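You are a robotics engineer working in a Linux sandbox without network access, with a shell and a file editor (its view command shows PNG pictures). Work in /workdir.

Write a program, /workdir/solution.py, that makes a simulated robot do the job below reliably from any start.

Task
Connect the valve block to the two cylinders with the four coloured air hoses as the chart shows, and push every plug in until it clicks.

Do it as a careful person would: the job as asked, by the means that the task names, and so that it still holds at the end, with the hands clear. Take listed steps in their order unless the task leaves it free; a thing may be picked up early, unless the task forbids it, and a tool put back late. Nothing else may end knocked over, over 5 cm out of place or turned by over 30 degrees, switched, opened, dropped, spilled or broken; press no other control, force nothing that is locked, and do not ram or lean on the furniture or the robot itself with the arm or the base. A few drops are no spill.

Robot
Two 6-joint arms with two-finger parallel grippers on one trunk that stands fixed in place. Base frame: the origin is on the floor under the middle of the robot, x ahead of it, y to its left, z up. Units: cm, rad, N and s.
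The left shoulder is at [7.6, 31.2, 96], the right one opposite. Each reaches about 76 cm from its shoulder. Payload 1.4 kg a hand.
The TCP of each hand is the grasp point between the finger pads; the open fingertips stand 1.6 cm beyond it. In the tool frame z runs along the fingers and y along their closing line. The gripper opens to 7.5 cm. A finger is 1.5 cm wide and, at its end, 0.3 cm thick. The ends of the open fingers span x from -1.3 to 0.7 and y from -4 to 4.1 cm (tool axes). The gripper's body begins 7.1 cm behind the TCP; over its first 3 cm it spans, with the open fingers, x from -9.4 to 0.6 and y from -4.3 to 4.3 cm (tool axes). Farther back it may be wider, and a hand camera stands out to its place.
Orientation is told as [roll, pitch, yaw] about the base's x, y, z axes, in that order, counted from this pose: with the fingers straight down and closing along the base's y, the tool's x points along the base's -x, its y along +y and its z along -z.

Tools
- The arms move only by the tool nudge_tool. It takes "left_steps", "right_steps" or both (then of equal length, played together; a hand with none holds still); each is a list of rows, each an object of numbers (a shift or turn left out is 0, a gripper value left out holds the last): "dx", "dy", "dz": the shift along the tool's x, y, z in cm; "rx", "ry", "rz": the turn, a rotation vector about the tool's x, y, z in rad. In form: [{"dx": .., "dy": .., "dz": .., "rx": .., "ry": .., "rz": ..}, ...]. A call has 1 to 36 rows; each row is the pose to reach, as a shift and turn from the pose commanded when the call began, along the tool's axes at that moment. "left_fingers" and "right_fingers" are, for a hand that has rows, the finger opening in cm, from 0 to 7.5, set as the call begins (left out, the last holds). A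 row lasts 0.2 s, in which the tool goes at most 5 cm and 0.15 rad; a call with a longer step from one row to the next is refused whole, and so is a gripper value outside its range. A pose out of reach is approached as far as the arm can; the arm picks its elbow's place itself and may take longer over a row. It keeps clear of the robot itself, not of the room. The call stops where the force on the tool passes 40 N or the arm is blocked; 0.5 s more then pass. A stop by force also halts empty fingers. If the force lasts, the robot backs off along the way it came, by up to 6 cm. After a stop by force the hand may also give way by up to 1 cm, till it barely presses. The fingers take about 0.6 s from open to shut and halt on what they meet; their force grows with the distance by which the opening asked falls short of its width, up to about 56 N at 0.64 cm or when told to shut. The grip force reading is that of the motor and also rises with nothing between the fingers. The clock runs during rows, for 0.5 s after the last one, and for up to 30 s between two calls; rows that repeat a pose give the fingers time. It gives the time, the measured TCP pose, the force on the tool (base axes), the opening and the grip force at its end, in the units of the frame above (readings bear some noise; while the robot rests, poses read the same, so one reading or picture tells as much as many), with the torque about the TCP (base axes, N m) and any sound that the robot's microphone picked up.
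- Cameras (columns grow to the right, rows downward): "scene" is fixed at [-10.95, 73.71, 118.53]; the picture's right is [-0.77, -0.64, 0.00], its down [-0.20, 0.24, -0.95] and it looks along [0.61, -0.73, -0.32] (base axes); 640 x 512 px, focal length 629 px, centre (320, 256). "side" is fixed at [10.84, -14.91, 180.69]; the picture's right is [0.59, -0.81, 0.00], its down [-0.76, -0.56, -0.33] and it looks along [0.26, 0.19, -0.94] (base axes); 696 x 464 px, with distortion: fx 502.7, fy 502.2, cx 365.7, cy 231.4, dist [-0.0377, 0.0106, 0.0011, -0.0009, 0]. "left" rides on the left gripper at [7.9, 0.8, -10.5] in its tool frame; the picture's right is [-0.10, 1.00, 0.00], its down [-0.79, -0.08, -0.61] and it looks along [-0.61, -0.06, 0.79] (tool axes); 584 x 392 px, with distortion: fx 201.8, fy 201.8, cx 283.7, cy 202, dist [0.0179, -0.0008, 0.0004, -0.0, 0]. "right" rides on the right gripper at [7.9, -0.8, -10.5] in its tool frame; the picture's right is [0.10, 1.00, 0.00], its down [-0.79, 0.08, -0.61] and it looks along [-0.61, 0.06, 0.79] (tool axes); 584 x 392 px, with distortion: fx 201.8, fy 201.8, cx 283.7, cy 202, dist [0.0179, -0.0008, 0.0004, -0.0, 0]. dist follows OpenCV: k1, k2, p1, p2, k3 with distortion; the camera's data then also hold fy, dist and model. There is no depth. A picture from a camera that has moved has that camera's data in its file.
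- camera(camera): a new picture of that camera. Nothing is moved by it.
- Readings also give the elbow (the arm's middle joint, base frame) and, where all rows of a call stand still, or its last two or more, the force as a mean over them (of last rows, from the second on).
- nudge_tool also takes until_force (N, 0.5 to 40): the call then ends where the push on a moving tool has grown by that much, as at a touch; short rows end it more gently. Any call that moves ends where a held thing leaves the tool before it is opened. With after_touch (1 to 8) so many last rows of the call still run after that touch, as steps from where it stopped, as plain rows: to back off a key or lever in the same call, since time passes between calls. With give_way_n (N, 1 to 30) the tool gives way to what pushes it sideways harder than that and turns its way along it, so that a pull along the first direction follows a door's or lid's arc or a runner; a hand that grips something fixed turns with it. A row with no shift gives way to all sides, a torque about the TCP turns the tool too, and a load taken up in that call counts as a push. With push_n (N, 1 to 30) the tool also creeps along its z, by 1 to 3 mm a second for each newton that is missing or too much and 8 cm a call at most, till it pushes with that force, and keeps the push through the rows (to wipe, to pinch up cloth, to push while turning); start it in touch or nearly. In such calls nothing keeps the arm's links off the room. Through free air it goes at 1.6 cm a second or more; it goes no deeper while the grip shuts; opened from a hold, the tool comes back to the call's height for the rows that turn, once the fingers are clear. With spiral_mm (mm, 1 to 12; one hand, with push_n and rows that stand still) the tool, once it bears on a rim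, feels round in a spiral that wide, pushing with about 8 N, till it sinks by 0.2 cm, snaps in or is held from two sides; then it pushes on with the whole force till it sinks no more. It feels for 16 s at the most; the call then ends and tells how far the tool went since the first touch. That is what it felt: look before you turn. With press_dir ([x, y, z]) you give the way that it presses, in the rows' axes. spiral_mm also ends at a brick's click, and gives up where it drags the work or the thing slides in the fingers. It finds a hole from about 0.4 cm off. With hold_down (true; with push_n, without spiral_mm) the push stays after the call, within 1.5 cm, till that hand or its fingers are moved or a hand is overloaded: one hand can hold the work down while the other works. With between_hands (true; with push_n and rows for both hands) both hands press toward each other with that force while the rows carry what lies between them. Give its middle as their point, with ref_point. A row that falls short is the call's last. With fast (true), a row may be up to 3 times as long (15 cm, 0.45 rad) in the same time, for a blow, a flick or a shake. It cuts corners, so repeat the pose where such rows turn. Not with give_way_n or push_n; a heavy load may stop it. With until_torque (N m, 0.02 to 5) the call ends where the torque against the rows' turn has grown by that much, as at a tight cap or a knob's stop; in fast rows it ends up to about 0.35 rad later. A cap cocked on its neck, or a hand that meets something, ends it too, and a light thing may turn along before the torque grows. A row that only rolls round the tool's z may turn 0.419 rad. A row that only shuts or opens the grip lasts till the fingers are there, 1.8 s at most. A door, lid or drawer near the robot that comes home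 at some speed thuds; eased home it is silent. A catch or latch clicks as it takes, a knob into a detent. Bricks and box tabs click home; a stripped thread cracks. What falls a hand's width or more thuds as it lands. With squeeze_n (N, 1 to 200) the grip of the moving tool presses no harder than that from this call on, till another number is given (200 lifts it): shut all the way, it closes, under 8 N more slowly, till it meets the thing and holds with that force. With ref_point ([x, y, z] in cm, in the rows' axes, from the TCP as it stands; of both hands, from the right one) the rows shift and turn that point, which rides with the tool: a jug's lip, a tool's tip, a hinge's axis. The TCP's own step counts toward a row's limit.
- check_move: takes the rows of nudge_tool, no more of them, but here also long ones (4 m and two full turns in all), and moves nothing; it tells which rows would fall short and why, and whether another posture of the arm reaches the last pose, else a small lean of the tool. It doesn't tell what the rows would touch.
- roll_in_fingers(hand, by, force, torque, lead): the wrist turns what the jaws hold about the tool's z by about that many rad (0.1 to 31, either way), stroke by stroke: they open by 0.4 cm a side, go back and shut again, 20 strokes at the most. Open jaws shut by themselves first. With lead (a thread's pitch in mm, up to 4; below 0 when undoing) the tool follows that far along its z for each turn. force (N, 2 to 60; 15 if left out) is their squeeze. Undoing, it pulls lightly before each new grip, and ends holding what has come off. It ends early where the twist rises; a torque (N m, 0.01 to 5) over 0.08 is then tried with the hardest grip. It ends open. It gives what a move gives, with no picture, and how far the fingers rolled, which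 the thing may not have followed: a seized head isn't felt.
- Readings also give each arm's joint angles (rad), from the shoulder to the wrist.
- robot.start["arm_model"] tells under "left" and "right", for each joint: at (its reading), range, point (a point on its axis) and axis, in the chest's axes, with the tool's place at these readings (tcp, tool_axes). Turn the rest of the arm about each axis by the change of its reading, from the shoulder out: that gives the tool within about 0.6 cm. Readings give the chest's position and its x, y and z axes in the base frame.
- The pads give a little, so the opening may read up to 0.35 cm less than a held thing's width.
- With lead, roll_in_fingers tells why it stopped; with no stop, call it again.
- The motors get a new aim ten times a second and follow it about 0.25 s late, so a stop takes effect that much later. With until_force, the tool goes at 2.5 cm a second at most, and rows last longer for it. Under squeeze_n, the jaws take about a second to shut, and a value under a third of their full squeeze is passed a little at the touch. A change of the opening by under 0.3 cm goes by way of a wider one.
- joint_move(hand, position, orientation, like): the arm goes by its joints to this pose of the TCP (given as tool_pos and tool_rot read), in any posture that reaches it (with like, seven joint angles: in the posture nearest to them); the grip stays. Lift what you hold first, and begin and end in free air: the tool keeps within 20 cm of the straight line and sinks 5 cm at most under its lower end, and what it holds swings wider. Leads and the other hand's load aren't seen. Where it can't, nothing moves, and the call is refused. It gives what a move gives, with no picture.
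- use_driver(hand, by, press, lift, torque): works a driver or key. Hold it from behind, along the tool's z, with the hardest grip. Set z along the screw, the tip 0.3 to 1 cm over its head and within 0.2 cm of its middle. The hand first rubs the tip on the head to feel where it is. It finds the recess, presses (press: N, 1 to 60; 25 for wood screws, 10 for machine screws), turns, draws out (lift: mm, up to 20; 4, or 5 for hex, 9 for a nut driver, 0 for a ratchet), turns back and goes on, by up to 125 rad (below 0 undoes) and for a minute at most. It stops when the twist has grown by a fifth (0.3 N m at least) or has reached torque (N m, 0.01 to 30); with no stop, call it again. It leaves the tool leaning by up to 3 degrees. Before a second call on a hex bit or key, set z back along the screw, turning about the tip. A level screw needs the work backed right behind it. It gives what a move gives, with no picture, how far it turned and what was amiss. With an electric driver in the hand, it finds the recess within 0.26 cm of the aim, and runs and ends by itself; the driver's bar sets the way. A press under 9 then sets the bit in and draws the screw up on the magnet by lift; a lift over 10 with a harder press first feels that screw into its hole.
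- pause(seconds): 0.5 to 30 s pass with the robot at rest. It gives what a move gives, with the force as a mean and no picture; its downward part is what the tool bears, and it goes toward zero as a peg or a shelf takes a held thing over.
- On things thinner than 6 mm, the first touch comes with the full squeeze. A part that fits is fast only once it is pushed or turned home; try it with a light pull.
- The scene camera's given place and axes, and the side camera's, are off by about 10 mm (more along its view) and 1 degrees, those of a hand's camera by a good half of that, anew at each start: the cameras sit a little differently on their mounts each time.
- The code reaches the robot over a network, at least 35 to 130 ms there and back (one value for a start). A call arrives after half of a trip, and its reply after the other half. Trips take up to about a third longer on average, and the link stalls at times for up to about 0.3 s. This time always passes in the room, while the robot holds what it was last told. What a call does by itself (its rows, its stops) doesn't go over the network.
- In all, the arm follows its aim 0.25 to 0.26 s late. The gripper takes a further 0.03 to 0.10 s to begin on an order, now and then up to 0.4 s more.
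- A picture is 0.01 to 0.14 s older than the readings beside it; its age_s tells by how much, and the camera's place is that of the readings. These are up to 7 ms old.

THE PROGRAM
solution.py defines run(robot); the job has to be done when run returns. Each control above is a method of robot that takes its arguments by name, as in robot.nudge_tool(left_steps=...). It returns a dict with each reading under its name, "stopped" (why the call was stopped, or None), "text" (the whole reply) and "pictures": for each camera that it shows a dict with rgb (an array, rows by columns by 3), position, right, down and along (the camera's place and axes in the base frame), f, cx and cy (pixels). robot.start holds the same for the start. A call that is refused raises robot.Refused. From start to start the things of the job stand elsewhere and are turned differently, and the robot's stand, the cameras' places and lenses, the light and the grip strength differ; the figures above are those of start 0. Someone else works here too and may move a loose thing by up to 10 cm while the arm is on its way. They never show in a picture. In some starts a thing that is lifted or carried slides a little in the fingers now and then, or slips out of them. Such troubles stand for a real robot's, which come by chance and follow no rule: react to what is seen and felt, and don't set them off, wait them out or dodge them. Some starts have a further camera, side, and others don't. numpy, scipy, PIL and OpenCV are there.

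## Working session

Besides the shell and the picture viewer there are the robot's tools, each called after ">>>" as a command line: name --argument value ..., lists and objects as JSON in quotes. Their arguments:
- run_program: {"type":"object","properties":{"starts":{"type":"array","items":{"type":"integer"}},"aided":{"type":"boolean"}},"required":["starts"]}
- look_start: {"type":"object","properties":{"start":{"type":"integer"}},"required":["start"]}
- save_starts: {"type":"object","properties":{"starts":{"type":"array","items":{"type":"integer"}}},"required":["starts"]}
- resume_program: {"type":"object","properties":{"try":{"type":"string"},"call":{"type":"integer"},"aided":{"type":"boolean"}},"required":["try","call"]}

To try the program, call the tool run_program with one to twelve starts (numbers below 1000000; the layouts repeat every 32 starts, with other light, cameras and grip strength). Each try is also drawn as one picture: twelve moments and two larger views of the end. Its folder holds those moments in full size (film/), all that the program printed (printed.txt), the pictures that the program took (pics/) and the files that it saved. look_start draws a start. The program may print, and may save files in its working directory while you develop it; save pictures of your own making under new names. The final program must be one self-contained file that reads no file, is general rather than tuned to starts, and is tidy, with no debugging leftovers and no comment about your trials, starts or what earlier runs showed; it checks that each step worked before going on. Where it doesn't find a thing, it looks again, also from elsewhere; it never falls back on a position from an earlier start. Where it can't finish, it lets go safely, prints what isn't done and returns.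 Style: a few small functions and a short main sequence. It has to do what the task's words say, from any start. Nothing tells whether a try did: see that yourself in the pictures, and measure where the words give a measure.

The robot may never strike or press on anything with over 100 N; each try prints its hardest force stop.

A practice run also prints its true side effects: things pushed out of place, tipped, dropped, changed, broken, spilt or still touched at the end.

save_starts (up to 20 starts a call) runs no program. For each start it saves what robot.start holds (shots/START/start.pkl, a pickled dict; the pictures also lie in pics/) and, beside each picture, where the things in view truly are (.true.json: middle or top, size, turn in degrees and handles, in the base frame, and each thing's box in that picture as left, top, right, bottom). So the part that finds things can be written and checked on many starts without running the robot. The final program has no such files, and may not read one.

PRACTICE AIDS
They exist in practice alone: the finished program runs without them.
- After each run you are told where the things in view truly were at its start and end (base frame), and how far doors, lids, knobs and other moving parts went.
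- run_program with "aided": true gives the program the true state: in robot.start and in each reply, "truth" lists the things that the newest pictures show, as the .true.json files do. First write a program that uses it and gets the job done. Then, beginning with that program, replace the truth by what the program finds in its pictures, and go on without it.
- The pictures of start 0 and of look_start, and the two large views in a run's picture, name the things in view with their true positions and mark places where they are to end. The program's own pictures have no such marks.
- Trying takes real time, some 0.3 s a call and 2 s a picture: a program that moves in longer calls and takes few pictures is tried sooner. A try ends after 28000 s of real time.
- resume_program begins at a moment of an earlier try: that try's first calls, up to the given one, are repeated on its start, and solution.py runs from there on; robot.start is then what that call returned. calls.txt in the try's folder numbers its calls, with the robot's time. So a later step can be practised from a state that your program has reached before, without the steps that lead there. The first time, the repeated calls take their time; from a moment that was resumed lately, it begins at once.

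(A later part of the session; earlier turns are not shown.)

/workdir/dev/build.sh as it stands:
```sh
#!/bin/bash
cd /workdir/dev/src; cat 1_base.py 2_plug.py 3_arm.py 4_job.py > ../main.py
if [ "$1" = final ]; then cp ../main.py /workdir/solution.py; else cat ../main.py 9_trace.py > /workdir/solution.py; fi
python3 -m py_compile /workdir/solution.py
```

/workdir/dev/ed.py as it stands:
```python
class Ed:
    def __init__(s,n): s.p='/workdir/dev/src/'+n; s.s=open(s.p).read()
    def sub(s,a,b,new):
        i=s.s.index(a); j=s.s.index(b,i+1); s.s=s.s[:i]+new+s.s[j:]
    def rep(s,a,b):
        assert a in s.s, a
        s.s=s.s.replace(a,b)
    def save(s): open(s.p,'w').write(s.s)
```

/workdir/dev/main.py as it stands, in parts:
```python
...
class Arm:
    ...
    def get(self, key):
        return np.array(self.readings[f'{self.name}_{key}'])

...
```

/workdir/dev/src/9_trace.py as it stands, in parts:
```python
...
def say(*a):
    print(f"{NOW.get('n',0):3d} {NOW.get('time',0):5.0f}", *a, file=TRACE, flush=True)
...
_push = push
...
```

```bash
cd /workdir; cat dev/src/2_plug.py dev/src/3_arm.py dev/src/9_trace.py; cat dev/tr.sh dev/dbg.py
```

```text
# ---------------------------------------------------------------- plugs in pictures

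def ring(x, radius, sides):
    a = np.arange(sides) * 2 * np.pi / sides
    return np.c_[np.full(sides, x), radius * np.cos(a), radius * np.sin(a)]


PARTS = [np.r_[ring(back, radius, sides), ring(front, radius, sides)]
         for back, front, radius, sides in ((1.2, 1.8, 0.92, 6), (-1.2, 1.2, 1.02, 6), (-2.0, -1.2, 0.47, 10), (-3.2, -2.0, 0.3, 8))]
SWOLLEN = np.diag([1.2, 1.45, 1.45, 1])


def cover(corners, pixels):
    hull = corners[cv2.convexHull(corners.astype(np.float32), returnPoints=False)[:, 0]]
    normals = unit((np.roll(hull, -1, axis=0) - hull)[:, ::-1] * [1, -1])
    return np.clip(0.38 - (normals @ pixels.T - (normals * hull).sum(1)[:, None]).max(0) / 2, 0, 1)


def render(pic, T, pixels):
    """The shares of nut, body, boot and hose in each pixel, for a plug at T in the camera's frame."""
    shares = np.array([cover(pic.pixels(apply(T, part)), pixels) for part in PARTS])
    free = np.ones(len(pixels))
    for k in (3, 2, 1, 0) if T[:3, 0] @ T[:3, 3] > 0 else (0, 1, 2, 3):
        shares[k] = np.minimum(shares[k], free)
        free -= shares[k]
    return shares


Patch = namedtuple('Patch', 'pixels own brass black open')


def patch_round(pic, colour, T):
    """The pixels round a plug, their colours, and how far they are not hidden by other hoses."""
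    middle, radius = pic.pixels(T[:3, 3]), min(90, 2.7 * pic.K[0, 0] * np.linalg.norm(T[:3, 3]) / T[2, 3] ** 2)
    v, u = np.indices(pic.rgb.shape[:2])
    near = np.hypot(u - middle[0], v - middle[1]) < radius
    own, brass, black = (pic.maps[name][near] for name in (colour, 'brass', 'black'))
    if colour == 'yellow':
        own = np.maximum(own, brass)
    return Patch(np.c_[u[near], v[near]], own, brass, black, 1 - 0.8 * pic.others[colour][near] * (1 - np.maximum(own, brass)))


def misfit(pic, colour, T, patch):
    nut, body, boot, hose = render(pic, T, patch.pixels)
    if colour == 'yellow':
        errors = nut + body + hose - patch.own, 0.7 * boot * (1 - patch.black), 0.3 * nut * np.clip(patch.own - 2 * patch.brass + 0.5, 0, 1)
    else:
        errors = body + hose - patch.own, 0.7 * boot * (1 - patch.black), 0.7 * (nut - patch.brass)
    return errors * patch.open


def fit_outline(pic, colour, T, spread):
    """Moves a plug, given in the camera's frame, onto its colours: the share left unexplained, and its pose."""
    patch = patch_round(pic, colour, T)
    T = T @ shift(solve(lambda z: misfit(pic, colour, T @ shift(z * spread), patch).ravel(), 6, 10, 1e-2)[0] * spread)
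    unexplained = (misfit(pic, colour, T, patch) ** 2).sum(0) @ render(pic, T @ SWOLLEN, patch.pixels).sum(0)
    return (unexplained + 1) / (render(pic, T, patch.pixels)[:2].sum(0) @ patch.open + 0.1), T


def inside_plug(points):
    x, y, z = np.moveaxis(points, -1, 0)
    across = np.where(x > -1.2, np.maximum(abs(z), 0.866 * abs(y) + 0.5 * abs(z)), np.hypot(y, z))
    return across < np.select([x > 1.8, x > 1.2, x > -1.2], [0, 0.8, 0.88], 0.46)


def plug_edges():
    """Points on the body's rear and long edges and round the boot, and the edges' directions there."""
    rear, boot = ring(-1.2, 1.022, 6), ring(-1.2, 0.465, 20)
    starts, runs = np.r_[rear, rear], np.r_[np.roll(rear, 1, axis=0) - rear, [(2.4, 0, 0)] * 6]
    points = np.concatenate([starts + t * runs for t in (0.2, 0.4, 0.6, 0.8)] + [boot])
    return points, np.concatenate([runs] * 4 + [np.cross((1, 0, 0), boot)])


def find_edges(pic, T, reach):
    """For the plug's edge points in view: the nearest edge in the picture, its normal and its weight."""
    points, runs = plug_edges()
    sight = np.array([0.05, 0.2, 0.4, 0.7, 1, 1.5, 2, 3])[:, None, None] * unit(inv(T)[:3, 3] - points)
    seen = ~inside_plug(points + sight).any(0)
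    pixels = pic.pixels(apply(T, points[seen]))
    along = unit(pic.pixels(apply(T, (points + 0.05 * runs)[seen])) - pixels)
    normals, steps = along[:, ::-1] * [1, -1], np.arange(-reach - 0.5, reach + 0.6, 0.25)
    profile = sum(pick_up(pic.rgb, (pixels + k * along)[:, None] + steps[:, None] * normals[:, None], cv2.INTER_CUBIC) for k in (-1, 0, 1)) / 3
    slope = np.linalg.norm(profile[:, 4:] - profile[:, :-4], axis=2)
    best, top = slope.argmax(1), slope.max(1)
    peak = np.clip(slope - 0.7 * top[:, None], 0, None) * (abs(np.arange(slope.shape[1]) - best[:, None]) < 5)
    offset = peak @ steps[2:-2] / (peak.sum(1) + 1e-9)
    weights = np.minimum(top / 0.15, 1) * (best > 0) * (best < slope.shape[1] - 1)
    return points[seen], pixels + offset[:, None] * normals, normals, weights


def fit_edges(pic, start, spread):
    """Moves a plug, given in the camera's frame, onto its edges: the share of them that fits, and its pose."""
    T = start
    for reach in (3, 2, 1.5, 1.5):
        points, pixels, normals, weights = find_edges(pic, T, reach)

        def errors(T):
            return ((pic.pixels(apply(T, points)) - pixels) * normals).sum(1)
        T = start @ shift(spread * solve(lambda z: errors(start @ shift(z * spread))[:, None] / (0.2 * reach), 6, 10, trust=weights)[0])
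    return np.mean(weights * np.exp(-(errors(T) / 0.5) ** 2)), T


def on_table(pic, places):
    """Which places lie on the open table, and not under the block or behind the chart as the camera sees it."""
    (x, y, _), eye = places.T, pic.pose[:3, 3]
    behind = (x > 19) & (abs(eye[1] + (y - eye[1]) * (19 - eye[0]) / np.maximum(x - eye[0], 0.1)) < 25)
    return (x > -26) & (x < 34) & (abs(y) < 70) & ~behind & ~((x > 0.5) & (x < 6) & (abs(y) < 20))


def thick_spots(pic, colour):
    """Places on the table where the colour is as broad as a plug, the broadest first."""
    own = pic.maps[colour]
    bridged = np.minimum(cv2.morphologyEx(own, cv2.MORPH_CLOSE, np.ones((11, 11))), pic.others[colour])
    width = cv2.distanceTransform((np.maximum(own, bridged) > 0.5).astype(np.uint8), cv2.DIST_L2, 5)
    ridge = (width > cv2.dilate(width, np.ones((3, 3))) - 0.6) & (width > 2.2)
    v, u = np.add(np.nonzero(ridge[15:-15, 15:-15]), 15)
    if not len(u):
        return []
    places, depth = pic.on_plane(np.c_[u, v], PLUG_Z)
    radius, spots = width[v, u] * depth / pic.K[0, 0] * on_table(pic, places), []
    for k in np.argsort(-radius):
        if 0.55 < radius[k] < 2.2 and depth[k] < 55 and all(np.linalg.norm(places[k] - spot) > 1.5 for spot in spots):
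            spots.append(places[k])
    return spots


def fit_spot(pic, colour, spot):
    """The plug that fits best at a spot on the table, or on the hoses there: its misfit and its pose."""
    guesses = [inv(pic.pose) @ posed(spot, yaw) for yaw in np.radians(np.arange(0, 360, 20))]
    patch = patch_round(pic, colour, guesses[0])
    best = np.argmin([(misfit(pic, colour, guess, patch) ** 2).sum() for guess in guesses])
    fits = [fit_outline(pic, colour, guesses[k], np.array([1, 1, 0.3, 0.1, 0.05, 0.4])) for k in (best, best - 9)]
    error, T = min(fits, key=lambda fit: fit[0])
    if (pic.pose @ T)[2, 3] > PLUG_Z + 0.4:
        error, T = fit_outline(pic, colour, T, np.array([2, 2, 2, 0.1, 0.2, 0.4]))
    return error, pic.pose @ T


def hose_points(pic, colour):
    """Poses along the middle of the hose, about 1 cm apart, as if it lay on the table."""
    width = cv2.distanceTransform((pic.maps[colour] > 0.5).astype(np.uint8), cv2.DIST_L2, 5)
    v, u = np.nonzero((width > 1.3) & (width > cv2.dilate(width, np.ones((3, 3))) - 0.4))
    if not len(u):
        return []
    places, depth = pic.on_plane(np.c_[u, v], 0.5)
    places = places[on_table(pic, places) & (depth < 40) & (width[v, u] * depth / pic.K[0, 0] < 0.6)]
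    yaws, poses = np.radians(np.arange(-90, 90, 6)), []
    lines = np.linspace(-1.6, 1.6, 9)[:, None] * np.c_[np.cos(yaws), np.sin(yaws), 0 * yaws][:, None]
    for place in places[np.unique(places.round(), axis=0, return_index=True)[1]]:
        along = pic.sample(apply(inv(pic.pose), place + lines), np.minimum(width, 3) / 3).mean(1)
        if along.max() > 0.45:
            poses.append(posed(place, yaws[along.argmax()]))
    return poses


def clutter(pic, image, T, inner):
    """How much of the room that the fingers need round T is taken up; `inner` leaves out the middle."""
    x, y = np.meshgrid(np.linspace(-1.6, 1.2, 8), [s * v for s in (-1, 1) for v in np.linspace(inner, 2.2, 8)])
    flat = apply(posed(T[:3, 3], heading(T)), np.stack([x, y, 0 * x], -1)) * (1, 1, 0)
    return max(pic.sample(apply(inv(pic.pose), flat + (0, 0, z)), image).mean() for z in (0.5, 1.5))


def covered(pic, colour, plug):
    """How far behind the plug another hose last lies across its own, or 0."""
    x, y = np.meshgrid(np.arange(-10, -2, 0.15), np.arange(-1.4, 1.41, 0.14))
    points = apply(inv(pic.pose) @ posed((*plug[:2, 3], 0.6), heading(plug)), np.stack([x, y, 0 * x], -1))
    hidden = (pic.sample(points, pic.maps[colour]).max(0) < 0.4) & (pic.sample(points, pic.others[colour]).mean(0) > 0.15)
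    return max(-x[0, hidden], default=0)


def is_clear(pic, plug):
    """Whether no hose and no other plug lies where the fingers would come down."""
    outline = pic.pixels(apply(inv(pic.pose) @ plug @ SWOLLEN, np.concatenate(PARTS[:2])))
    return clutter(pic, cv2.fillConvexPoly(pic.others[None].copy(), cv2.convexHull(outline.astype(np.int32)), 0), plug, 1.3) < 0.08


# ---------------------------------------------------------------- an arm and its camera

class Arm:
    """One arm, with a running estimate of where the block is and of how its own readings err.

    The estimate holds the block's x, y, yaw, height and two tilts, five joint offsets, the sag of
    three joints, and the shift and turn of the camera on its mount.
    """
    MEAN = np.r_[47.5, 0, 0, 0, 0, 0, -0.014, 0.008, 0, 0, 0, 0.012, -0.002, 0.01, np.zeros(6)]
    SPREAD = np.r_[20, 20, 0.3, 0.4, 0.005, 0.005, 0.012, 0.012, 0.05, 0.035, 0.06, 0.004, 0.004, 0.006, 0.5, 0.5, 1.0, 0.007, 0.007, 0.007]
    PLAY = np.array([0.1, 0.1, 0.1, 0.004, 0.004, 0.004])
    STIFFNESS = np.array([8000, 8000, 8000, 1000, 1000, 1000])

    def __init__(self, robot, name, readings):
        self.robot, self.name, self.readings = robot, name, readings
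        self.side = 1 if name == 'left' else -1
        model, chest = robot.start['arm_model'][name], np.array(robot.start['chest position'])
        self.used = [j for j, axis in enumerate(model['axis']) if np.any(axis)]
        self.axes = unit(np.array(model['axis'])[self.used])
        self.points = np.array(model['point'])[self.used] + chest
        self.zero = np.array(model['at'])[self.used]
        self.limits = np.array(model['range'])[self.used]
        self.limits[2, 0] = 0.5
        self.rest = frame(chest + model['tcp'], Rotation.from_matrix(np.transpose(model['tool_axes'])).as_rotvec())
        self.mount = frame((7.92, 0.77 * self.side, -10.42))
        self.mount[:3, :3] = self.read_pose()[:3, :3].T @ Picture(robot.start['pictures'][name]).read[:3, :3]
        self.x, self.root = self.MEAN.copy(), np.diag(self.SPREAD)
        self.aim, self.other, self.held = self.read_pose(), None, None
        self.parked = self.clicked = False

    def get(self, key):
        return np.array(self.readings[f'{self.name}_{key}'])

    def joints(self):
        return self.get('joint angles')[self.used]

    def read_pose(self):
        T = frame(self.get('tool_pos'))
        T[:3, :3] = Rotation.from_euler('xyz', self.get('tool_rot')).as_matrix() @ DOWN
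        return T

    def forward(self, q):
        """The tool's pose, the joints' axes and a point on each, in the base frame."""
        T, axes, points = np.eye(4), [], []
        for axis, point, angle in zip(self.axes, self.points, q - self.zero):
            axes.append(T[:3, :3] @ axis)
            points.append(apply(T, point))
            T = T @ hinge(point, axis * angle)
        return T @ self.rest, np.array(axes), np.array(points)

    def inverse(self, T, margin=0.0):
        """The joint angles nearest to a pose in the base frame, and whether they reach it."""
        swing = np.arctan2(*(T[:2, 3] - self.points[0, :2])[::-1]) - np.arctan2(*(self.points[3, :2] - self.points[0, :2])[::-1])
        q = np.array([self.zero[0] + self.axes[0, 2] * swing, 0.7, 1.6, 0.4, 1.57, 0])
        for _ in range(25):
            F, axes, points = self.forward(q)
            error = np.r_[T[:3, 3] - F[:3, 3], 20 * F[:3, :3] @ gap(F, T)[3:]]
            if np.linalg.norm(error) < 0.03:
                return q, True
            J = np.r_[np.cross(axes, F[:3, 3] - points).T, 20 * axes.T]
            step = np.linalg.solve(J.T @ J + np.eye(6), J.T @ error)
            q = np.clip(q + step / max(1, 2 * abs(step).max()), self.limits[:, 0] + margin, self.limits[:, 1] - margin)
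        return q, False

    def correction(self, x, links):
        """Takes a pose as the motors read it to where it truly is in the block's frame."""
        F, axes, points = links
        load = np.cross(0.6 * points[4] + 0.4 * F[:3, 3] - points, axes)[:, 2] / 30
        T = inv(frame((x[0], x[1], TABLE + x[3]), (x[4], x[5], x[2])))
        for axis, point, angle in zip(axes[1:], points[1:], x[6:11] + np.r_[x[11:14], 0, 0] * load[1:]):
            T = T @ hinge(point, axis * angle)
        return T

    def eye(self, x=None):
        return self.mount @ shift((self.x if x is None else x)[14:])

    def pose(self):
        return self.correction(self.x, self.forward(self.joints())) @ self.read_pose()

    def to_read(self, T):
        """The pose that the motors must read for the tool to be at T."""
        q = self.joints()
        for _ in range(2):
            q, _ = self.inverse(inv(self.correction(self.x, self.forward(q))) @ T)
        return inv(self.correction(self.x, self.forward(q))) @ T

    def reaches(self, T):
        return self.inverse(self.to_read(T), 0.12)[1]

    def bearing(self, place):
        """The direction in which the shoulder sees a place."""
        return np.arctan2(*(np.add(place[:2], self.x[:2]) - self.points[0, :2])[::-1]) - self.x[2]

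    def follow(self, path, fingers=None, **options):
        """Sends the commanded pose through poses in the base frame, one row each; tells whether nothing stopped it."""
        if fingers is not None:
            options[self.name + '_fingers'] = float(fingers)
        for k in range(0, len(path), 36):
            rows = [dict(zip(('dx', 'dy', 'dz', 'rx', 'ry', 'rz'), gap(self.aim, T).tolist())) for T in path[k:k + 36]]
            reply = self.robot.nudge_tool(**{self.name + '_steps': rows}, **options)
            self.readings.update(reply)
            self.clicked |= 'snap' in str(reply.get('heard'))
            self.aim = self.read_pose() if reply['stopped'] else path[k:k + 36][-1]
            if self.held is not None and ('left the tool' in str(reply['stopped']) or self.get('grip_width') < 0.1):
                raise Mishap
            if reply['stopped']:
                return False
        return True

    def go_read(self, *goals, step=3.5, **options):
        """Moves in straight lines through free air; tells whether nothing stopped the arm."""
        self.aim, self.parked = self.read_pose(), False
        path = [self.aim]
        for goal in goals:
            legs = [goal]
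            if np.linalg.norm(gap(path[-1], goal)[3:]) > 1.5:
                legs.insert(0, self.forward((self.inverse(path[-1])[0] + self.inverse(goal)[0]) / 2)[0])
                legs[0][:3, 3] = (path[-1][:3, 3] + goal[:3, 3]) / 2
            for leg in legs:
                last, d = path[-1], gap(path[-1], leg)
                n = int(np.ceil(max(np.linalg.norm(d[:3]) / step, np.linalg.norm(d[3:]) / min(0.13, 0.05 * step), 0.5)))
                path += [last @ shift(d * k / n) for k in range(1, n + 1)]
        done = self.follow(path[1:], **options)
        self.aim = self.read_pose()
        if not done and self.held is not None:
            raise Mishap
        return done

    def go(self, *goals, **options):
        return self.go_read(*map(self.to_read, goals), **options)

    def travel(self, goal, **options):
        """Moves to a pose by a way that passes over the block and the hoses."""
        self.other.park()
        return self.go(above(self.pose()), above(goal), goal, **options)

    def park(self):
        if not self.parked:
            self.go_read(above(self.read_pose(), TABLE + 17), hand_pose((32, 34 * self.side, 98), 0, 0.2), hand_pose((28, 46 * self.side, 99), 0, 0))
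            self.parked = True

    def grip(self, opening):
        self.follow([self.aim] * 3, fingers=opening)
        return float(self.get('grip_width'))

    def strained(self, read, force):
        """The pose to command so that the soft joints stay at `read` and the held plug pushes with `force`."""
        q, _ = self.inverse(read)
        F, axes, points = self.forward(q)
        tip = F @ self.held @ frame((PLUG_TIP, 0, 0))
        torque = np.cross(axes, tip[:3, 3] - points) @ (tip[:3, :3] @ force)
        return read @ inv(F) @ self.forward(q + torque / self.STIFFNESS)[0]

    def learn(self, residual, extra=0):
        """Updates the estimate with a measurement; `extra` counts unknowns of that measurement alone."""
        n = len(self.x)
        z, information = solve(lambda z: residual(self.x + self.root @ z[:n], z[n:]), n + extra)
        self.x = self.x + self.root @ z[:n]
        self.root = self.root @ np.linalg.cholesky(np.linalg.inv(information)[:n, :n])
        return z[n:]

    def look(self, search=False):
        """Takes a picture and places it, by the block's face where that is in view."""
        pic = Picture(self.robot.camera(camera=self.name)['pictures'][self.name])
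        links, read, play = self.forward(self.joints()), pic.read @ inv(self.mount), np.zeros(6)

        def tool(x, play):
            return self.correction(x, links) @ read @ shift(play * self.PLAY)
        if search:
            marks, pixels = track_face(pic, search_face(pic), (3, 0.15), (1.6, 0.7, 0.4))
        else:
            marks, pixels = track_face(pic, inv(tool(self.x, play) @ self.eye()), (0.7, 0.02), (1.0, 0.5))
        pic.marks = len(marks)
        if pic.marks >= 7:
            play = self.learn(lambda x, play: (pic.pixels(apply(inv(tool(x, play) @ self.eye(x)), marks)) - pixels).ravel() / 0.4, 6)
        pic.tool = tool(self.x, play)
        pic.pose = pic.tool @ self.eye()
        return pic


def above(T, height=16.5):
    return frame((0, 0, max(0, height - T[2, 3]))) @ T


def find_fingertip(bright, pixel, down, k=4):
    side = np.array([-down[1], down[0]])
    a, b = np.meshgrid(np.arange(-28, 28, 1 / k), np.arange(-45, 28, 1 / k))
    patch = pick_up(bright, pixel + a[..., None] * side + b[..., None] * down, cv2.INTER_CUBIC)
    level = (np.percentile(patch[:20 * k], 8) + np.percentile(patch[-15 * k:], 30)) / 2
    _, labels, stats, _ = cv2.connectedComponentsWithStats((patch < level).astype(np.uint8))
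    finger = labels == 1 + np.argmax(stats[1:, 4] * (stats[1:, 1] == 0))
    row = np.nonzero(finger.sum(1) >= 1.5 * k)[0][-1]
    return pixel + (np.nonzero(finger[row - k:row + 1])[1].mean() / k - 28) * side + (row / k - 45) * down


def learn_fingertips(arm, pics):
    """Ties the camera to the open fingers, which stay dark while the background changes."""
    bright = np.sort([pic.rgb.max(2) for pic in pics], axis=0)[-2]
    tips = [(0.62, s * (arm.get('grip_width') / 2 + 0.15), 1.22) for s in (-1, 1)]

    def project(x):
        return pics[0].pixels(apply(inv(arm.eye(x)), tips))
    guess = project(arm.x)
    seen = np.array([find_fingertip(bright, pixel, unit(guess[1] - guess[0])[::-1] * [1, -1]) for pixel in guess])
    arm.learn(lambda x, _: (project(x) - seen).ravel() / 0.3)


def calibrate(arm):
    """Finds the block, then views it in several postures to learn the arm's errors."""
    s = arm.side
    arm.other.park()
    for place in ((34, 8 * s, 93), (30, 0, 95), (32, 16 * s, 97), (34, -6 * s, 92)):
        arm.go_read(hand_pose((32, 25 * s, 98), 0, 0.3), hand_pose(place, 0, 0.55), fingers=7.5)
        pics = [arm.look(search=True)]
        if pics[0].marks >= 7:
            break
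    else:
        raise Unfinished('the valve block was not found')
    for x, y, z, yaw, lean in ((-10, 2, 14, 0, 0.1), (-11, -4, 12, 0.4, 0.6), (-9, 4, 9, 0, 0.55), (-10, 16, 12, -0.45, 0.3), (-13, 18, 16, 0.1, -0.1), (-12, 24, 14, -0.3, 0.7)):
        arm.go(hand_pose((x, s * y - arm.x[1] / 2, z), s * yaw, lean))
        pics.append(arm.look())
    learn_fingertips(arm, pics)




# ---- development tracing ----
import pickle, sys, time
np.set_printoptions(precision=2, suppress=True, linewidth=200)
LOG = []
TRACE = open('trace.txt', 'w')
STACK = []
NOW = {}
def say(*a):
    print(f"{NOW.get('n',0):3d} {NOW.get('time',0):5.0f}", *a, file=TRACE, flush=True)
def brief(v):
    if isinstance(v, np.ndarray) and v.shape == (4, 4):
        return f"<{v[0,3]:.1f} {v[1,3]:.1f} {v[2,3]:.2f} y{np.degrees(heading(v)):.0f} p{np.degrees(np.arcsin(v[2,0])):.0f}>"
    if isinstance(v, Plan): return f"Plan({v.arm.name} {brief(v.plug)} lean {np.arcsin(abs(v.grip[0,2])):.2f} turn {v.grip[1,1]<0} at {v.grip[0,3]:.1f},{v.grip[1,3]:.1f} {v.port})"
    if isinstance(v, (list, tuple)): return '[' + ' '.join(brief(x) for x in v[:4]) + ']'
    if isinstance(v, Arm): return v.name
    if isinstance(v, Picture): return f'pic{v.k}/{v.marks}'
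    if isinstance(v, Job): return ''
    if isinstance(v, (float, np.floating)): return f'{v:.2f}'
    return str(v)
def traced(name, extra=None):
    f = globals()[name]
    def g(*a, **k):
        STACK.append(name)
        try: r = f(*a, **k)
        except Mishap:
            if len(STACK) == 2: say('MISHAP in', name)
            raise
        finally: STACK.pop()
        say(' ' * len(STACK) + name, *[brief(x) for x in a], '->', brief(r), extra(a, r) if extra else '')
        return r
    globals()[name] = g
def true_plugs(colour):
    return ' TRUE ' + ' '.join(f"({t['centre'][0]},{t['centre'][1]},{t['centre'][2]} t{t.get('tilt')})" for t in NOW.get('truth', []) if t['name'] == colour + ' plug') if 'truth' in NOW else ''
for n_ in ('locate', 'plan_step', 'take', 'carry', 'swing', 'bring_to_port', 'is_clear', 'lay_down', 'plug_in', 'study', 'draw_out', 'connect', 'let_go', 'rest_place', 'read_chart', 'looks_seated', 'refind', 'free_plugs', 'inspect'):
    if n_ in globals(): traced(n_)
traced('calibrate', lambda a, r: f'{a[0].x[:4]} {np.degrees(a[0].x[6:11])} {a[0].x[14:17]}')
traced('measure_held', lambda a, r: f"held {(hand_pose((0,0,0),0,0.65) @ a[0].held)[:3,3]} pitch {np.degrees(np.arcsin((hand_pose((0,0,0),0,0.65) @ a[0].held)[2,0])):.1f} w {a[0].get('grip_width')}")
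traced('tip_in_port', lambda a, r: true_plugs(a[1]))
_push = push
def push(arm, *strokes):
    before = apply(arm.pose() @ arm.held, (PLUG_TIP, 0, 0)) - apply(strokes[0][0], (PLUG_TIP, 0, 0)) * [0, 1, 0] - (0, 0, PORT_Z)
    _push(arm, *strokes); say('  push from', before, 'F', max(f[0] for _, f in strokes), '->', arm.clicked, arm.get('force'))
_go = Arm.go
def go_(self, *goals, **k):
    r = _go(self, *goals, **k)
    if STACK[-1:] == ['swing'] and SNAP and 30 < goals[-1][2, 3] < 45:
        self.robot.camera(camera='scene'); T = self.pose()
        say('   snap', np.round(T[:3, 3] + (self.x[0], self.x[1], 74), 1), f'yaw {np.degrees(np.arctan2(T[1,2],T[0,2])):.0f}', true_plugs(NOW['colour']))
    return r
Arm.go = go_
SNAP = True
_take = take
def take(job, colour, plan):
    NOW['colour'] = colour; return _take(job, colour, plan)
_look = Arm.look
def look_(self, **k):
    pic = _look(self, **k); pic.k = len(LOG)
    LOG.append(dict(raw=NOW['raw'], pose=pic.pose, tool=pic.tool, marks=pic.marks, arm=self.name, n=NOW['n'], stack=list(STACK), held=None if self.held is None else self.held.copy(), truth=NOW.get('truth'), width=float(self.get('grip_width')), x=self.x.copy()))
    return pic
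Arm.look = look_
class Spy:
    def __init__(s, r): s.r = r; s.start = r.start; s.Refused = r.Refused
    def __getattr__(s, name):
        f = getattr(s.r, name)
        def g(**a):
            r = f(**a); NOW['n'] = NOW.get('n', 0) + 1
            if 'time' in r: NOW['time'] = r['time']
            if 'truth' in r: NOW['truth'] = r['truth']
            if name == 'camera':
                raw = dict(r['pictures'][a['camera']]); NOW['raw'] = raw
            if r.get('stopped') or r.get('heard'): say('   !!', STACK[-1:], r.get('stopped'), r.get('heard'))
            return r
        return g
_run = run
def run(robot):
    t = time.time()
    try: _run(Spy(robot))
    finally:
        for e in LOG: e['raw']['rgb'] = cv2.imencode('.png', e['raw']['rgb'])[1] if False else None
        pickle.dump(LOG, open('log.pkl', 'wb')); print('real', round(time.time() - t), 'cpu', round(time.process_time()))
#!/bin/bash
# short trace: tr.sh RUN START
grep -v "refind\|free_plugs\|measure_held\|let_go\|looks_seated.*True\|plan_step\|is_clear\| swing \|bring_to_port.*True\|None snap\| carry \|draw_out\|rest_place\|read_chart\|calibrate\|snap.* 12[0-9]\.[0-9]\]\|tip.*\[-[123]\.\|F 22 -> True\| connect " /workdir/runs/$(printf %03d $1)_start$2/trace.txt -h | sed 's/ turn False//; s/left/L/; s/right/R/; s/tip_in_port/tip/; s/-> False \[.*\]$//' | cut -c1-${3:-150}
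import sys, pickle, glob, os, json, re
sys.path.insert(0,'/workdir/dev')
import numpy as np, cv2
from main import *
from mont import mont
np.set_printoptions(precision=2, suppress=True, linewidth=200)
def rundir(r):
    if isinstance(r,tuple): return "/workdir/runs/%03d_start%d"%r
    return sorted(glob.glob(f'/workdir/runs/{int(r):03d}_start*'))[0] if str(r).isdigit() else glob.glob('/workdir/runs/'+r+'*')[0]
def load(r):
    d=rundir(r); L=pickle.load(open(d+'/log.pkl','rb'))
    files=sorted((f for f in glob.glob(d+'/pics/*.png') if not os.path.basename(f).startswith('000_') and re.search('left|right',os.path.basename(f))), key=lambda f:int(os.path.basename(f).split('_')[0]))
    files=files[len(files)-len(L):] if len(files)>len(L) else files
    for e,f in zip(L,files): e['file']=f
    return L
def pic(e):
    raw=dict(e['raw']); raw['rgb']=cv2.imread(e['file'])[...,::-1].copy()
    p=Picture(raw); p.pose=e['pose']; p.tool=e['tool']; p.marks=e['marks']; return p
def show(ims,cols=2,scale=1,name='a'):
    cv2.imwrite(f'/workdir/dev/out/{name}.png',mont(ims,cols,scale))
def img(e,flip=True):
    im=cv2.imread(e['file']); return im[::-1,::-1].copy() if flip else im
class Fake:
    def __init__(s,n): s.start=pickle.load(open(f'/workdir/shots/{n}/start.pkl','rb'))
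def fakejob(n=10,y=-2):
    j=Job(Fake(n)); j.wiring={'red': '1B', 'yellow': '2D', 'blue': '3A', 'green': '4C'}
    for a in j.arms: a.x[1]=y
    return j
def overlay(e,T,colour=None,half=45,z=5):
    """T in camera frame"""
    p=pic(e); c=p.pixels(T[:3,3]).astype(int); im=cv2.imread(e['file'])
    M=np.array([[z,0,z*(half-c[0])],[0,z,z*(half-c[1])]],float)
    out=cv2.warpAffine(im,M,(2*half*z,2*half*z),flags=cv2.INTER_CUBIC)
    for part in PARTS:
        q=p.pixels(apply(T,part))*z+M[:,2]; cv2.polylines(out,[cv2.convexHull(q.astype(np.int32))],True,(255,0,255),1)
    outs=[out[::-1,::-1]]
    if colour: outs.append(cv2.warpAffine((np.dstack([p.maps['black'],p.maps[colour],p.maps['brass']])*255).astype(np.uint8),M,(2*half*z,2*half*z))[::-1,::-1])
    return outs
```

```bash
cd /workdir/dev && python3 - <<'E'
from ed import Ed
e=Ed('9_trace.py')
e.rep("""    _push(arm, *strokes); say('  push from', before, 'F', max(f[0] for _, f in strokes), '->', arm.clicked, arm.get('force'))""","""    r = _push(arm, *strokes); say('  push from', before, 'F', max(f[0] for _, f in strokes), '->', arm.clicked, arm.get('force')); return r""")
e.rep("SNAP = True","SNAP = False")
e.save()
E
./build.sh; tail -5 src/9_trace.py
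```

```text
    t = time.time()
    try: _run(Spy(robot))
    finally:
        for e in LOG: e['raw']['rgb'] = cv2.imencode('.png', e['raw']['rgb'])[1] if False else None
        pickle.dump(LOG, open('log.pkl', 'wb')); print('real', round(time.time() - t), 'cpu', round(time.process_time()))
```

>>> run_program --starts '[6,23,16,21]' --aided true

```text
start 6: the program ran to its end; ended at 483 s after 305 calls; force stops 1, the hardest at 40 N; side effects: none; picture: runs/023_start6/film.png
truly, at the start (base frame, cm): red air hose middle [55.2, -18.1, 75.1]; red plug middle [66.8, -15.6, 74.9], turned -176.0 degrees; red plug middle [66.9, -21.8, 74.9], turned 21.0 degrees; yellow air hose middle [44.0, 37.1, 74.4]; yellow plug middle [56.3, 38.1, 74.9], turned -10.0 degrees; yellow plug middle [55.2, 32.0, 74.9], turned -7.0 degrees; blue air hose middle [40.0, -19.0, 74.4]; blue plug middle [52.1, -17.2, 74.9], turned -4.0 degrees; blue plug middle [51.4, -23.4, 74.9], turned -3.0 degrees; green air hose middle [43.7, 47.9, 74.4]; green plug middle [55.7, 50.3, 74.9], turned -4.0 degrees; green plug middle [55.4, 44.1, 74.9], turned -2.0 degrees
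truly, at the end (base frame, cm): red air hose middle [35.3, 18.5, 77.2]; red plug middle [46.9, 21.2, 78.5], turned -14.0 degrees; red plug middle [46.9, 14.3, 78.5], turned -29.0 degrees; yellow air hose middle [36.3, -0.4, 76.4]; yellow plug middle [46.9, 10.1, 78.5], turned -14.0 degrees; yellow plug middle [46.9, -10.8, 78.5], turned 66.0 degrees; blue air hose middle [36.2, 16.3, 76.8]; blue plug middle [46.9, 26.8, 78.5], turned 64.0 degrees; blue plug middle [46.9, 5.9, 78.5], turned -58.0 degrees; green air hose middle [35.2, -1.8, 76.5]; green plug middle [46.9, 1.7, 78.5], turned 14.0 degrees; green plug middle [46.9, -5.2, 78.5], turned 12.0 degrees
All eight plugs clicked home.
real 663 cpu 33

start 23: the program ran to its end; ended at 1144 s after 726 calls; force stops 1, the hardest at 147 N; side effects: none; picture: runs/023_start23/film.png
truly, at the start (base frame, cm): red air hose middle [55.3, -39.1, 74.8]; red plug middle [67.4, -35.8, 74.9], turned 21.0 degrees; red plug middle [66.9, -41.9, 74.9], turned 17.0 degrees; yellow air hose middle [55.0, 19.4, 74.9]; yellow plug middle [60.9, 16.7, 74.9], turned -168.0 degrees; yellow plug middle [62.1, 10.7, 74.9], turned 9.0 degrees; blue air hose middle [46.4, -36.6, 74.4]; blue plug middle [55.9, -28.8, 74.9], turned 23.0 degrees; blue plug middle [58.4, -34.4, 74.9], turned 26.0 degrees; green air hose middle [37.9, 46.8, 74.4]; green plug middle [49.9, 44.2, 74.9], turned -27.0 degrees; green plug middle [47.1, 38.7, 74.9], turned -25.0 degrees
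truly, at the end (base frame, cm): red air hose middle [35.2, 6.7, 77.4]; red plug middle [46.9, 11.2, 78.5], turned -90.0 degrees; red plug middle [46.9, 4.3, 78.5], turned -87.0 degrees; yellow air hose middle [37.1, -8.5, 76.7]; yellow plug middle [46.9, 0.1, 78.5], turned -80.0 degrees; yellow plug middle [46.7, -20.8, 78.5], turned -88.0 degrees; blue air hose middle [36.1, 6.3, 77.1]; blue plug middle [46.9, 16.8, 78.5], turned -87.0 degrees; blue plug middle [46.9, -4.1, 78.5], turned -133.0 degrees; green air hose middle [35.2, -11.4, 76.5]; green plug middle [46.9, -8.3, 78.5], turned -35.0 degrees; green plug middle [46.8, -15.2, 78.4], turned -87.0 degrees
All eight plugs clicked home.
real 1324 cpu 79

start 16: the program ran to its end; ended at 1508 s after 914 calls; force stops 0; side effects: none; picture: runs/023_start16/film.png
truly, at the start (base frame, cm): red air hose middle [48.3, -34.4, 74.8]; red plug middle [59.0, -38.0, 75.2], turned 171.0 degrees; red plug middle [56.3, -42.9, 74.9], turned -133.0 degrees; yellow air hose middle [41.3, 22.2, 74.4]; yellow plug middle [51.9, 28.3, 74.9], turned 15.0 degrees; yellow plug middle [53.5, 22.3, 74.9], turned 18.0 degrees; blue air hose middle [45.7, -35.3, 74.9]; blue plug middle [54.6, -26.8, 74.9], turned -159.0 degrees; blue plug middle [57.3, -31.7, 74.9], turned -149.0 degrees; green air hose middle [32.2, 41.4, 74.4]; green plug middle [44.5, 42.3, 74.9], turned -10.0 degrees; green plug middle [43.3, 36.2, 74.9], turned -10.0 degrees
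truly, at the end (base frame, cm): red air hose middle [36.6, 7.8, 79.9]; red plug middle [46.8, 4.3, 78.4], turned -150.0 degrees; red plug middle [46.9, 11.2, 78.5], turned 105.0 degrees; yellow air hose middle [36.5, -9.7, 76.2]; yellow plug middle [46.6, 0.1, 78.4], turned 84.0 degrees; yellow plug middle [46.9, -20.8, 78.5], turned -79.0 degrees; blue air hose middle [35.9, -4.4, 77.8]; blue plug middle [46.6, -4.0, 78.5], turned 88.0 degrees; blue plug middle [41.9, 5.0, 79.3], turned 168.0 degrees; green air hose middle [35.2, -11.8, 76.6]; green plug middle [46.9, -8.3, 78.5], turned 71.0 degrees; green plug middle [46.9, -15.2, 78.5], turned 89.0 degrees
Not connected: port A
real 1586 cpu 149

start 21: the program ran to its end; ended at 454 s after 291 calls; force stops 0; side effects: none; picture: runs/023_start21/film.png
truly, at the start (base frame, cm): red air hose middle [50.4, -44.8, 74.4]; red plug middle [62.6, -46.4, 74.9], turned -22.0 degrees; red plug middle [60.2, -52.2, 74.9], turned -22.0 degrees; yellow air hose middle [45.1, 22.0, 74.6]; yellow plug middle [57.2, 23.8, 74.9], turned 175.0 degrees; yellow plug middle [56.7, 17.9, 74.9], turned 52.0 degrees; blue air hose middle [32.1, -22.3, 74.4]; blue plug middle [44.1, -25.2, 74.9], turned -29.0 degrees; blue plug middle [41.1, -30.7, 74.9], turned -26.0 degrees; green air hose middle [53.7, 24.2, 74.4]; green plug middle [63.5, 31.3, 74.9], turned 5.0 degrees; green plug middle [66.0, 25.6, 74.9], turned 15.0 degrees
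truly, at the end (base frame, cm): red air hose middle [35.2, 2.7, 76.7]; red plug middle [46.9, 6.2, 78.5], turned 137.0 degrees; red plug middle [46.9, -0.7, 78.5], turned 15.0 degrees; yellow air hose middle [36.3, -15.4, 76.4]; yellow plug middle [46.9, -4.9, 78.5], turned -36.0 degrees; yellow plug middle [46.9, -25.8, 78.5], turned 69.0 degrees; blue air hose middle [36.2, 1.4, 76.7]; blue plug middle [46.9, 11.8, 78.5], turned -78.0 degrees; blue plug middle [46.9, -9.1, 78.5], turned 68.0 degrees; green air hose middle [35.2, -16.7, 76.5]; green plug middle [46.9, -13.3, 78.5], turned -20.0 degrees; green plug middle [46.9, -20.2, 78.5], turned 41.0 degrees
All eight plugs clicked home.
real 603 cpu 32
```

```bash
cd /workdir; grep '!!' runs/023_start23/trace.txt | grep -v "None snap" | cut -c1-260; echo; grep '!!' runs/023_start6/trace.txt | grep -v "None snap"| cut -c1-260; echo;  grep '!!' runs/023_start21/trace.txt | grep -v "None snap"| cut -c1-260; echo; dev/tr.sh 23 23 | grep -v "push from\|tip \|snap\|study" | head -120 | cut -c1-170
```

```text
410   644    !! ['take'] stopped in row 1 (right hand): the force on the tool passed its limit at 147 N (the readings are from after the stop); the commanded pose is now the measured one None

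117   179    !! ['take'] stopped in row 3 (right hand): the force on the tool passed its limit at 40 N (the readings are from after the stop); the commanded pose is now the measured one None


 49    62  locate  yellow -> [pic22/10 [<12.4 18.7 0.76 y12 p-0> <13.6 12.6 0.92 y12 p1>]] 
 52    71  take  yellow Plan(L <11.0 17.1 0.90 y-48 p0> lean 0.45 at -10.0,0.0 None) -> True 
 60    92  lay_down  yellow L <-10.0 0.0 0.50 y140 p-34> -> None 
 64    98  locate  yellow -> [pic24/17 [<0.5 28.0 0.89 y56 p1> <-3.6 29.2 0.94 y35 p5>]] 
 73   107  take  yellow Plan(L <-3.6 29.2 0.94 y35 p5> lean 0.65 at -0.5,0.0 2) -> True 
 90   141  plug_in  yellow L 2 -> True 
 94   147  locate  yellow -> [pic33/14 [<-6.2 -2.8 0.70 y-4 p-0>]] 
104   160  take  yellow Plan(R <-6.2 -2.8 0.70 y-4 p-0> lean 0.65 at -0.5,0.0 D) -> True 
116   182  plug_in  yellow R D -> True 
120   187  locate  blue -> [pic41/3 [<7.4 -27.0 0.53 y25 p-0> <10.0 -32.7 0.60 y26 p0>]] 
128   195  take  blue Plan(R <7.4 -27.0 0.53 y25 p-0> lean 0.30 at -0.3,0.0 None) -> True 
136   212  lay_down  blue R <-0.3 0.0 0.70 y180 p-17> -> None 
140   217  locate  blue -> [pic46/12 [<-4.2 -42.1 0.71 y-16 p1> <-3.9 -30.9 0.67 y2 p-0>]] 
149   225  take  blue Plan(R <-4.2 -42.1 0.71 y-16 p1> lean 0.65 at -0.5,0.0 3) -> True 
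166   259  plug_in  blue R 3 -> True 
170   264  locate  blue -> [pic55/12 [<-5.9 8.6 0.67 y27 p-0>]] 
180   278  take  blue Plan(L <-5.9 8.6 0.67 y27 p-0> lean 0.65 at -0.5,0.0 A) -> True 
192   299  plug_in  blue L A -> True 
197   309  locate  red -> [pic63/0 [<18.3 -33.7 0.73 y-6 p-1> <18.2 -39.9 0.73 y-4 p-1>]] 
206   317  take  red Plan(R <18.2 -39.9 0.73 y-4 p-1> lean 0.65 at -0.5,0.0 1) -> True 
256   393  plug_in  red R 1 -> True 
261   404  locate  red -> [pic84/12 [<-3.6 14.5 0.87 y13 p-0>]] 
270   412  take  red Plan(L <-3.6 14.5 0.87 y13 p-0> lean 0.75 at -0.5,0.0 B) -> True 
282   432  plug_in  red L B -> True 
286   438  locate  green -> [pic92/2 [<1.4 46.5 0.76 y-28 p1> <-1.4 40.9 0.64 y-28 p0>]] 
295   447  take  green Plan(L <1.4 46.5 0.76 y-28 p1> lean 0.65 at -0.5,0.0 4) -> True 
312   483  plug_in  green L 4 -> True 
317   494  locate  green -> [pic101/8 [<-3.6 -10.6 0.78 y-13 p-5>]] 
321   499  take  green Plan(R <-3.6 -10.6 0.78 y-13 p-5> lean 0.75 at -0.8,0.0 C) -> False 
323   502  locate  green -> [pic103/10 [<-3.6 -10.7 0.55 y-11 p-6>]] 
329   509  take  green Plan(R <-3.6 -10.7 0.55 y-11 p-6> lean 0.75 at -0.8,0.0 C) -> False 
331   511  locate  green -> [pic106/10 [<-3.6 -10.7 0.50 y-11 p-6>]] 
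334   517  take  green Plan(R <-3.6 -10.3 0.90 y-6 p0> lean 0.30 at -6.9,0.0 None) -> True 
339   527  lay_down  green R <-6.9 0.0 0.50 y180 p-17> -> None 
343   532  locate  green -> [pic108/10 [<-2.3 -11.9 0.28 y-10 p-10>]] 
346   539  take  green Plan(R <-2.3 -11.5 0.90 y-6 p0> lean 0.45 at -4.2,0.0 None) -> True 
351   549  lay_down  green R <-4.2 0.0 0.50 y180 p-26> -> None 
355   554  locate  green -> [pic110/11 [<-2.9 -11.2 0.66 y-13 p-4>]] 
359   560  take  green Plan(R <-2.9 -11.2 0.66 y-13 p-4> lean 0.75 at -0.8,-0.3 C) -> False 
361   562  locate  green -> [pic112/11 [<-2.9 -11.2 0.57 y-13 p-3>]] 
365   568  take  green Plan(R <-2.9 -11.2 0.57 y-13 p-3> lean 0.75 at -0.8,0.0 C) -> False 
367   570  locate  green -> [pic114/11 [<-2.9 -11.2 0.62 y-13 p-3>]] 
372   580  take  green Plan(R <-2.9 -11.1 0.90 y-12 p0> lean 0.45 at -3.6,0.0 None) -> False 
374   582  locate  green -> [pic115/11 [<-2.9 -11.1 0.54 y-14 p-3>]] 
377   588  take  green Plan(R <-2.9 -11.0 0.90 y-12 p0> lean 0.45 at -3.7,0.0 None) -> True 
382   599  lay_down  green R <-3.7 0.0 0.50 y180 p-26> -> None 
386   604  locate  green -> [pic117/11 [<-3.0 -11.9 0.55 y-13 p-5>]] 
391   613  take  green Plan(R <-3.0 -11.8 0.90 y-12 p0> lean 0.45 at -3.6,0.0 None) -> False 
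393   615  locate  green -> [pic118/11 [<-3.0 -11.6 0.53 y-12 p-6>]] 
398   625  take  green Plan(R <-3.0 -11.6 0.90 y-12 p0> lean 0.45 at -3.6,0.0 None) -> False 
400   627  locate  green -> [pic119/12 [<-3.0 -11.6 0.59 y-12 p-5>]] 
405   636  take  green Plan(R <-3.0 -11.5 0.90 y-12 p0> lean 0.41 at -3.5,0.0 None) -> False 
407   638  locate  green -> [pic120/11 [<-2.6 -10.4 0.54 y-0 p-6>]] 
410   644    !! ['take'] stopped in row 1 (R hand): the force on the tool passed its limit at 147 N (the readings are from after the stop); the comman
410   644  take  green Plan(R <-2.6 -10.3 0.90 y0 p0> lean 0.41 at -3.8,0.0 None) -> True 
415   654  lay_down  green R <-3.8 0.0 0.50 y-157 p-26> -> None 
419   659  locate  green -> [pic122/11 [<-2.6 -9.0 0.54 y13 p-7>]] 
424   668  take  green Plan(R <-2.6 -9.0 0.90 y12 p0> lean 0.45 at -3.8,0.0 None) -> False 
426   670  locate  green -> [pic123/11 [<-2.6 -9.0 0.40 y13 p-6>]] 
431   680  take  green Plan(R <-2.6 -9.1 0.90 y12 p0> lean 0.45 at -3.9,0.0 None) -> False 
433   681  locate  green -> [pic124/10 [<-2.7 -9.0 0.44 y13 p-6>]] 
436   688  take  green Plan(R <-2.7 -9.0 0.90 y12 p0> lean 0.55 at -3.9,0.0 None) -> True 
441   698  lay_down  green R <-3.9 0.0 0.50 y-157 p-34> -> None 
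446   708 inspect  -> None 
449   716  locate  green -> [pic127/10 [<-2.6 -9.3 0.60 y12 p-6>]] 
454   726  take  green Plan(R <-2.7 -9.1 0.90 y12 p0> lean 0.45 at -3.9,0.0 None) -> False 
456   727  locate  green -> [pic128/10 [<-2.7 -9.1 0.50 y13 p-6>]] 
461   737  take  green Plan(R <-2.7 -9.1 0.90 y12 p0> lean 0.45 at -3.8,0.0 None) -> False 
463   739  locate  green -> [pic129/11 [<-2.7 -9.1 0.44 y13 p-5>]] 
466   745  take  green Plan(R <-2.7 -9.0 0.90 y12 p0> lean 0.55 at -3.9,0.0 None) -> True 
471   755  lay_down  green R <-3.9 0.0 0.50 y-157 p-34> -> None 
475   760  locate  green -> [pic131/11 [<-2.6 -10.6 0.54 y2 p-6>]] 
480   770  take  green Plan(R <-2.6 -10.6 0.90 y0 p0> lean 0.45 at -3.8,0.0 None) -> False 
482   772  locate  green -> [pic132/11 [<-2.7 -10.5 0.49 y2 p-5>]] 
488   779  take  green Plan(R <-2.7 -10.5 0.49 y2 p-5> lean 0.75 at -0.8,0.0 C) -> False 
490   781  locate  green -> [pic135/11 [<-2.6 -10.5 0.35 y2 p-6>]] 
495   790  take  green Plan(R <-2.6 -10.5 0.90 y0 p0> lean 0.45 at -3.8,0.0 None) -> False 
497   792  locate  green -> [pic136/11 [<-2.7 -10.3 0.46 y3 p-6>]] 
500   799  take  green Plan(R <-2.7 -10.5 0.90 y0 p0> lean 0.55 at -3.8,0.0 None) -> True 
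505   809  lay_down  green R <-3.8 0.0 0.50 y-157 p-34> -> None 
509   814  locate  green -> [pic138/11 [<-3.0 -11.0 0.59 y-2 p-5>]] 
515   821  take  green Plan(R <-3.0 -11.0 0.59 y-2 p-5> lean 0.75 at -0.8,0.0 C) -> False 
517   823  locate  green -> [pic141/11 [<-3.0 -11.0 0.56 y-2 p-5>]] 
523   830  take  green Plan(R <-3.0 -11.0 0.56 y-2 p-5> lean 0.75 at -0.8,0.0 C) -> False 
525   832  locate  green -> [pic144/11 [<-3.0 -11.0 0.45 y-2 p-5>]] 
530   842  take  green Plan(R <-3.0 -11.1 0.90 y-6 p0> lean 0.45 at -3.4,0.0 None) -> False 
532   844  locate  green -> [pic145/11 [<-2.9 -10.8 0.49 y-1 p-5>]] 
537   853  take  green Plan(R <-2.9 -11.0 0.90 y-6 p0> lean 0.45 at -3.6,0.0 None) -> False 
539   856  locate  green -> [pic146/12 [<-2.9 -10.7 0.56 y-1 p-5>]] 
544   865  take  green Plan(R <-2.9 -10.6 0.90 y0 p0> lean 0.55 at -3.5,0.0 None) -> False 
546   867  locate  green -> [pic147/12 [<-2.6 -9.2 0.52 y17 p-6>]] 
549   874  take  green Plan(R <-2.6 -9.4 0.90 y12 p0> lean 0.45 at -4.0,0.0 None) -> True 
554   884  lay_down  green R <-4.0 0.0 0.50 y180 p-26> -> None 
558   888  locate  green -> [pic149/11 [<-2.7 -10.9 0.53 y-1 p-6>]] 
564   895  take  green Plan(R <-2.7 -10.9 0.53 y-1 p-6> lean 0.75 at -0.8,0.0 C) -> False 
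566   898  locate  green -> [pic152/11 [<-2.7 -10.9 0.47 y-2 p-5>]] 
572   905  take  green Plan(R <-2.7 -10.9 0.47 y-2 p-5> lean 0.75 at -0.8,0.0 C) -> False 
574   907  locate  green -> [pic155/11 [<-2.7 -10.9 0.54 y-2 p-5>]] 
579   916  take  green Plan(R <-2.8 -11.1 0.90 y-6 p0> lean 0.45 at -3.7,0.0 None) -> False 
582   923 inspect  -> None 
585   930  locate  green -> [pic157/11 [<-2.7 -10.7 0.42 y-1 p-5>]] 
591   938  take  green Plan(R <-2.7 -10.7 0.42 y-1 p-5> lean 0.75 at -0.8,0.0 C) -> False 
593   940  locate  green -> [pic160/12 [<-2.8 -10.7 0.54 y-1 p-5>]] 
599   947  take  green Plan(R <-2.8 -10.7 0.54 y-1 p-5> lean 0.75 at -0.8,0.0 C) -> False 
601   949  locate  green -> [pic163/11 [<-2.7 -10.7 0.51 y-1 p-5>]] 
606   959  take  green Plan(R <-2.7 -10.6 0.90 y0 p0> lean 0.45 at -3.7,0.0 None) -> False 
608   961  locate  green -> [pic164/11 [<-2.7 -10.6 0.50 y0 p-5>]] 
613   970  take  green Plan(R <-2.7 -10.4 0.90 y0 p0> lean 0.45 at -3.7,0.0 None) -> False 
615   972  locate  green -> [pic165/12 [<-2.7 -10.2 0.47 y2 p-5>]] 
620   981  take  green Plan(R <-2.7 -10.2 0.90 y0 p0> lean 0.41 at -3.8,0.0 None) -> False 
622   983  locate  green -> [pic166/12 [<-2.5 -8.9 0.38 y17 p-5>]] 
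625   990  take  green Plan(R <-2.4 -9.1 0.90 y12 p0> lean 0.55 at -4.1,0.0 None) -> True 
630  1000  lay_down  green R <-4.1 0.0 0.50 y-157 p-34> -> None 
634  1005  locate  green -> [pic168/11 [<-3.2 -11.0 0.49 y-2 p-5>]] 
642  1014  take  green Plan(R <-3.2 -11.0 0.49 y-2 p-5> lean 0.75 at -0.5,0.0 C) -> False 
644  1016  locate  green -> [pic172/10 [<-3.3 -11.0 0.62 y-2 p-5>]] 
652  1024  take  green Plan(R <-3.3 -11.0 0.62 y-2 p-5> lean 0.75 at -0.5,0.0 C) -> False 
654  1026  locate  green -> [pic176/11 [<-3.2 -11.0 0.55 y-2 p-5>]] 
659  1036  take  green Plan(R <-3.3 -11.2 0.90 y-6 p0> lean 0.30 at -4.2,0.0 None) -> False 
661  1038  locate  green -> [pic177/12 [<-3.1 -10.8 0.41 y-2 p-5>]] 
```

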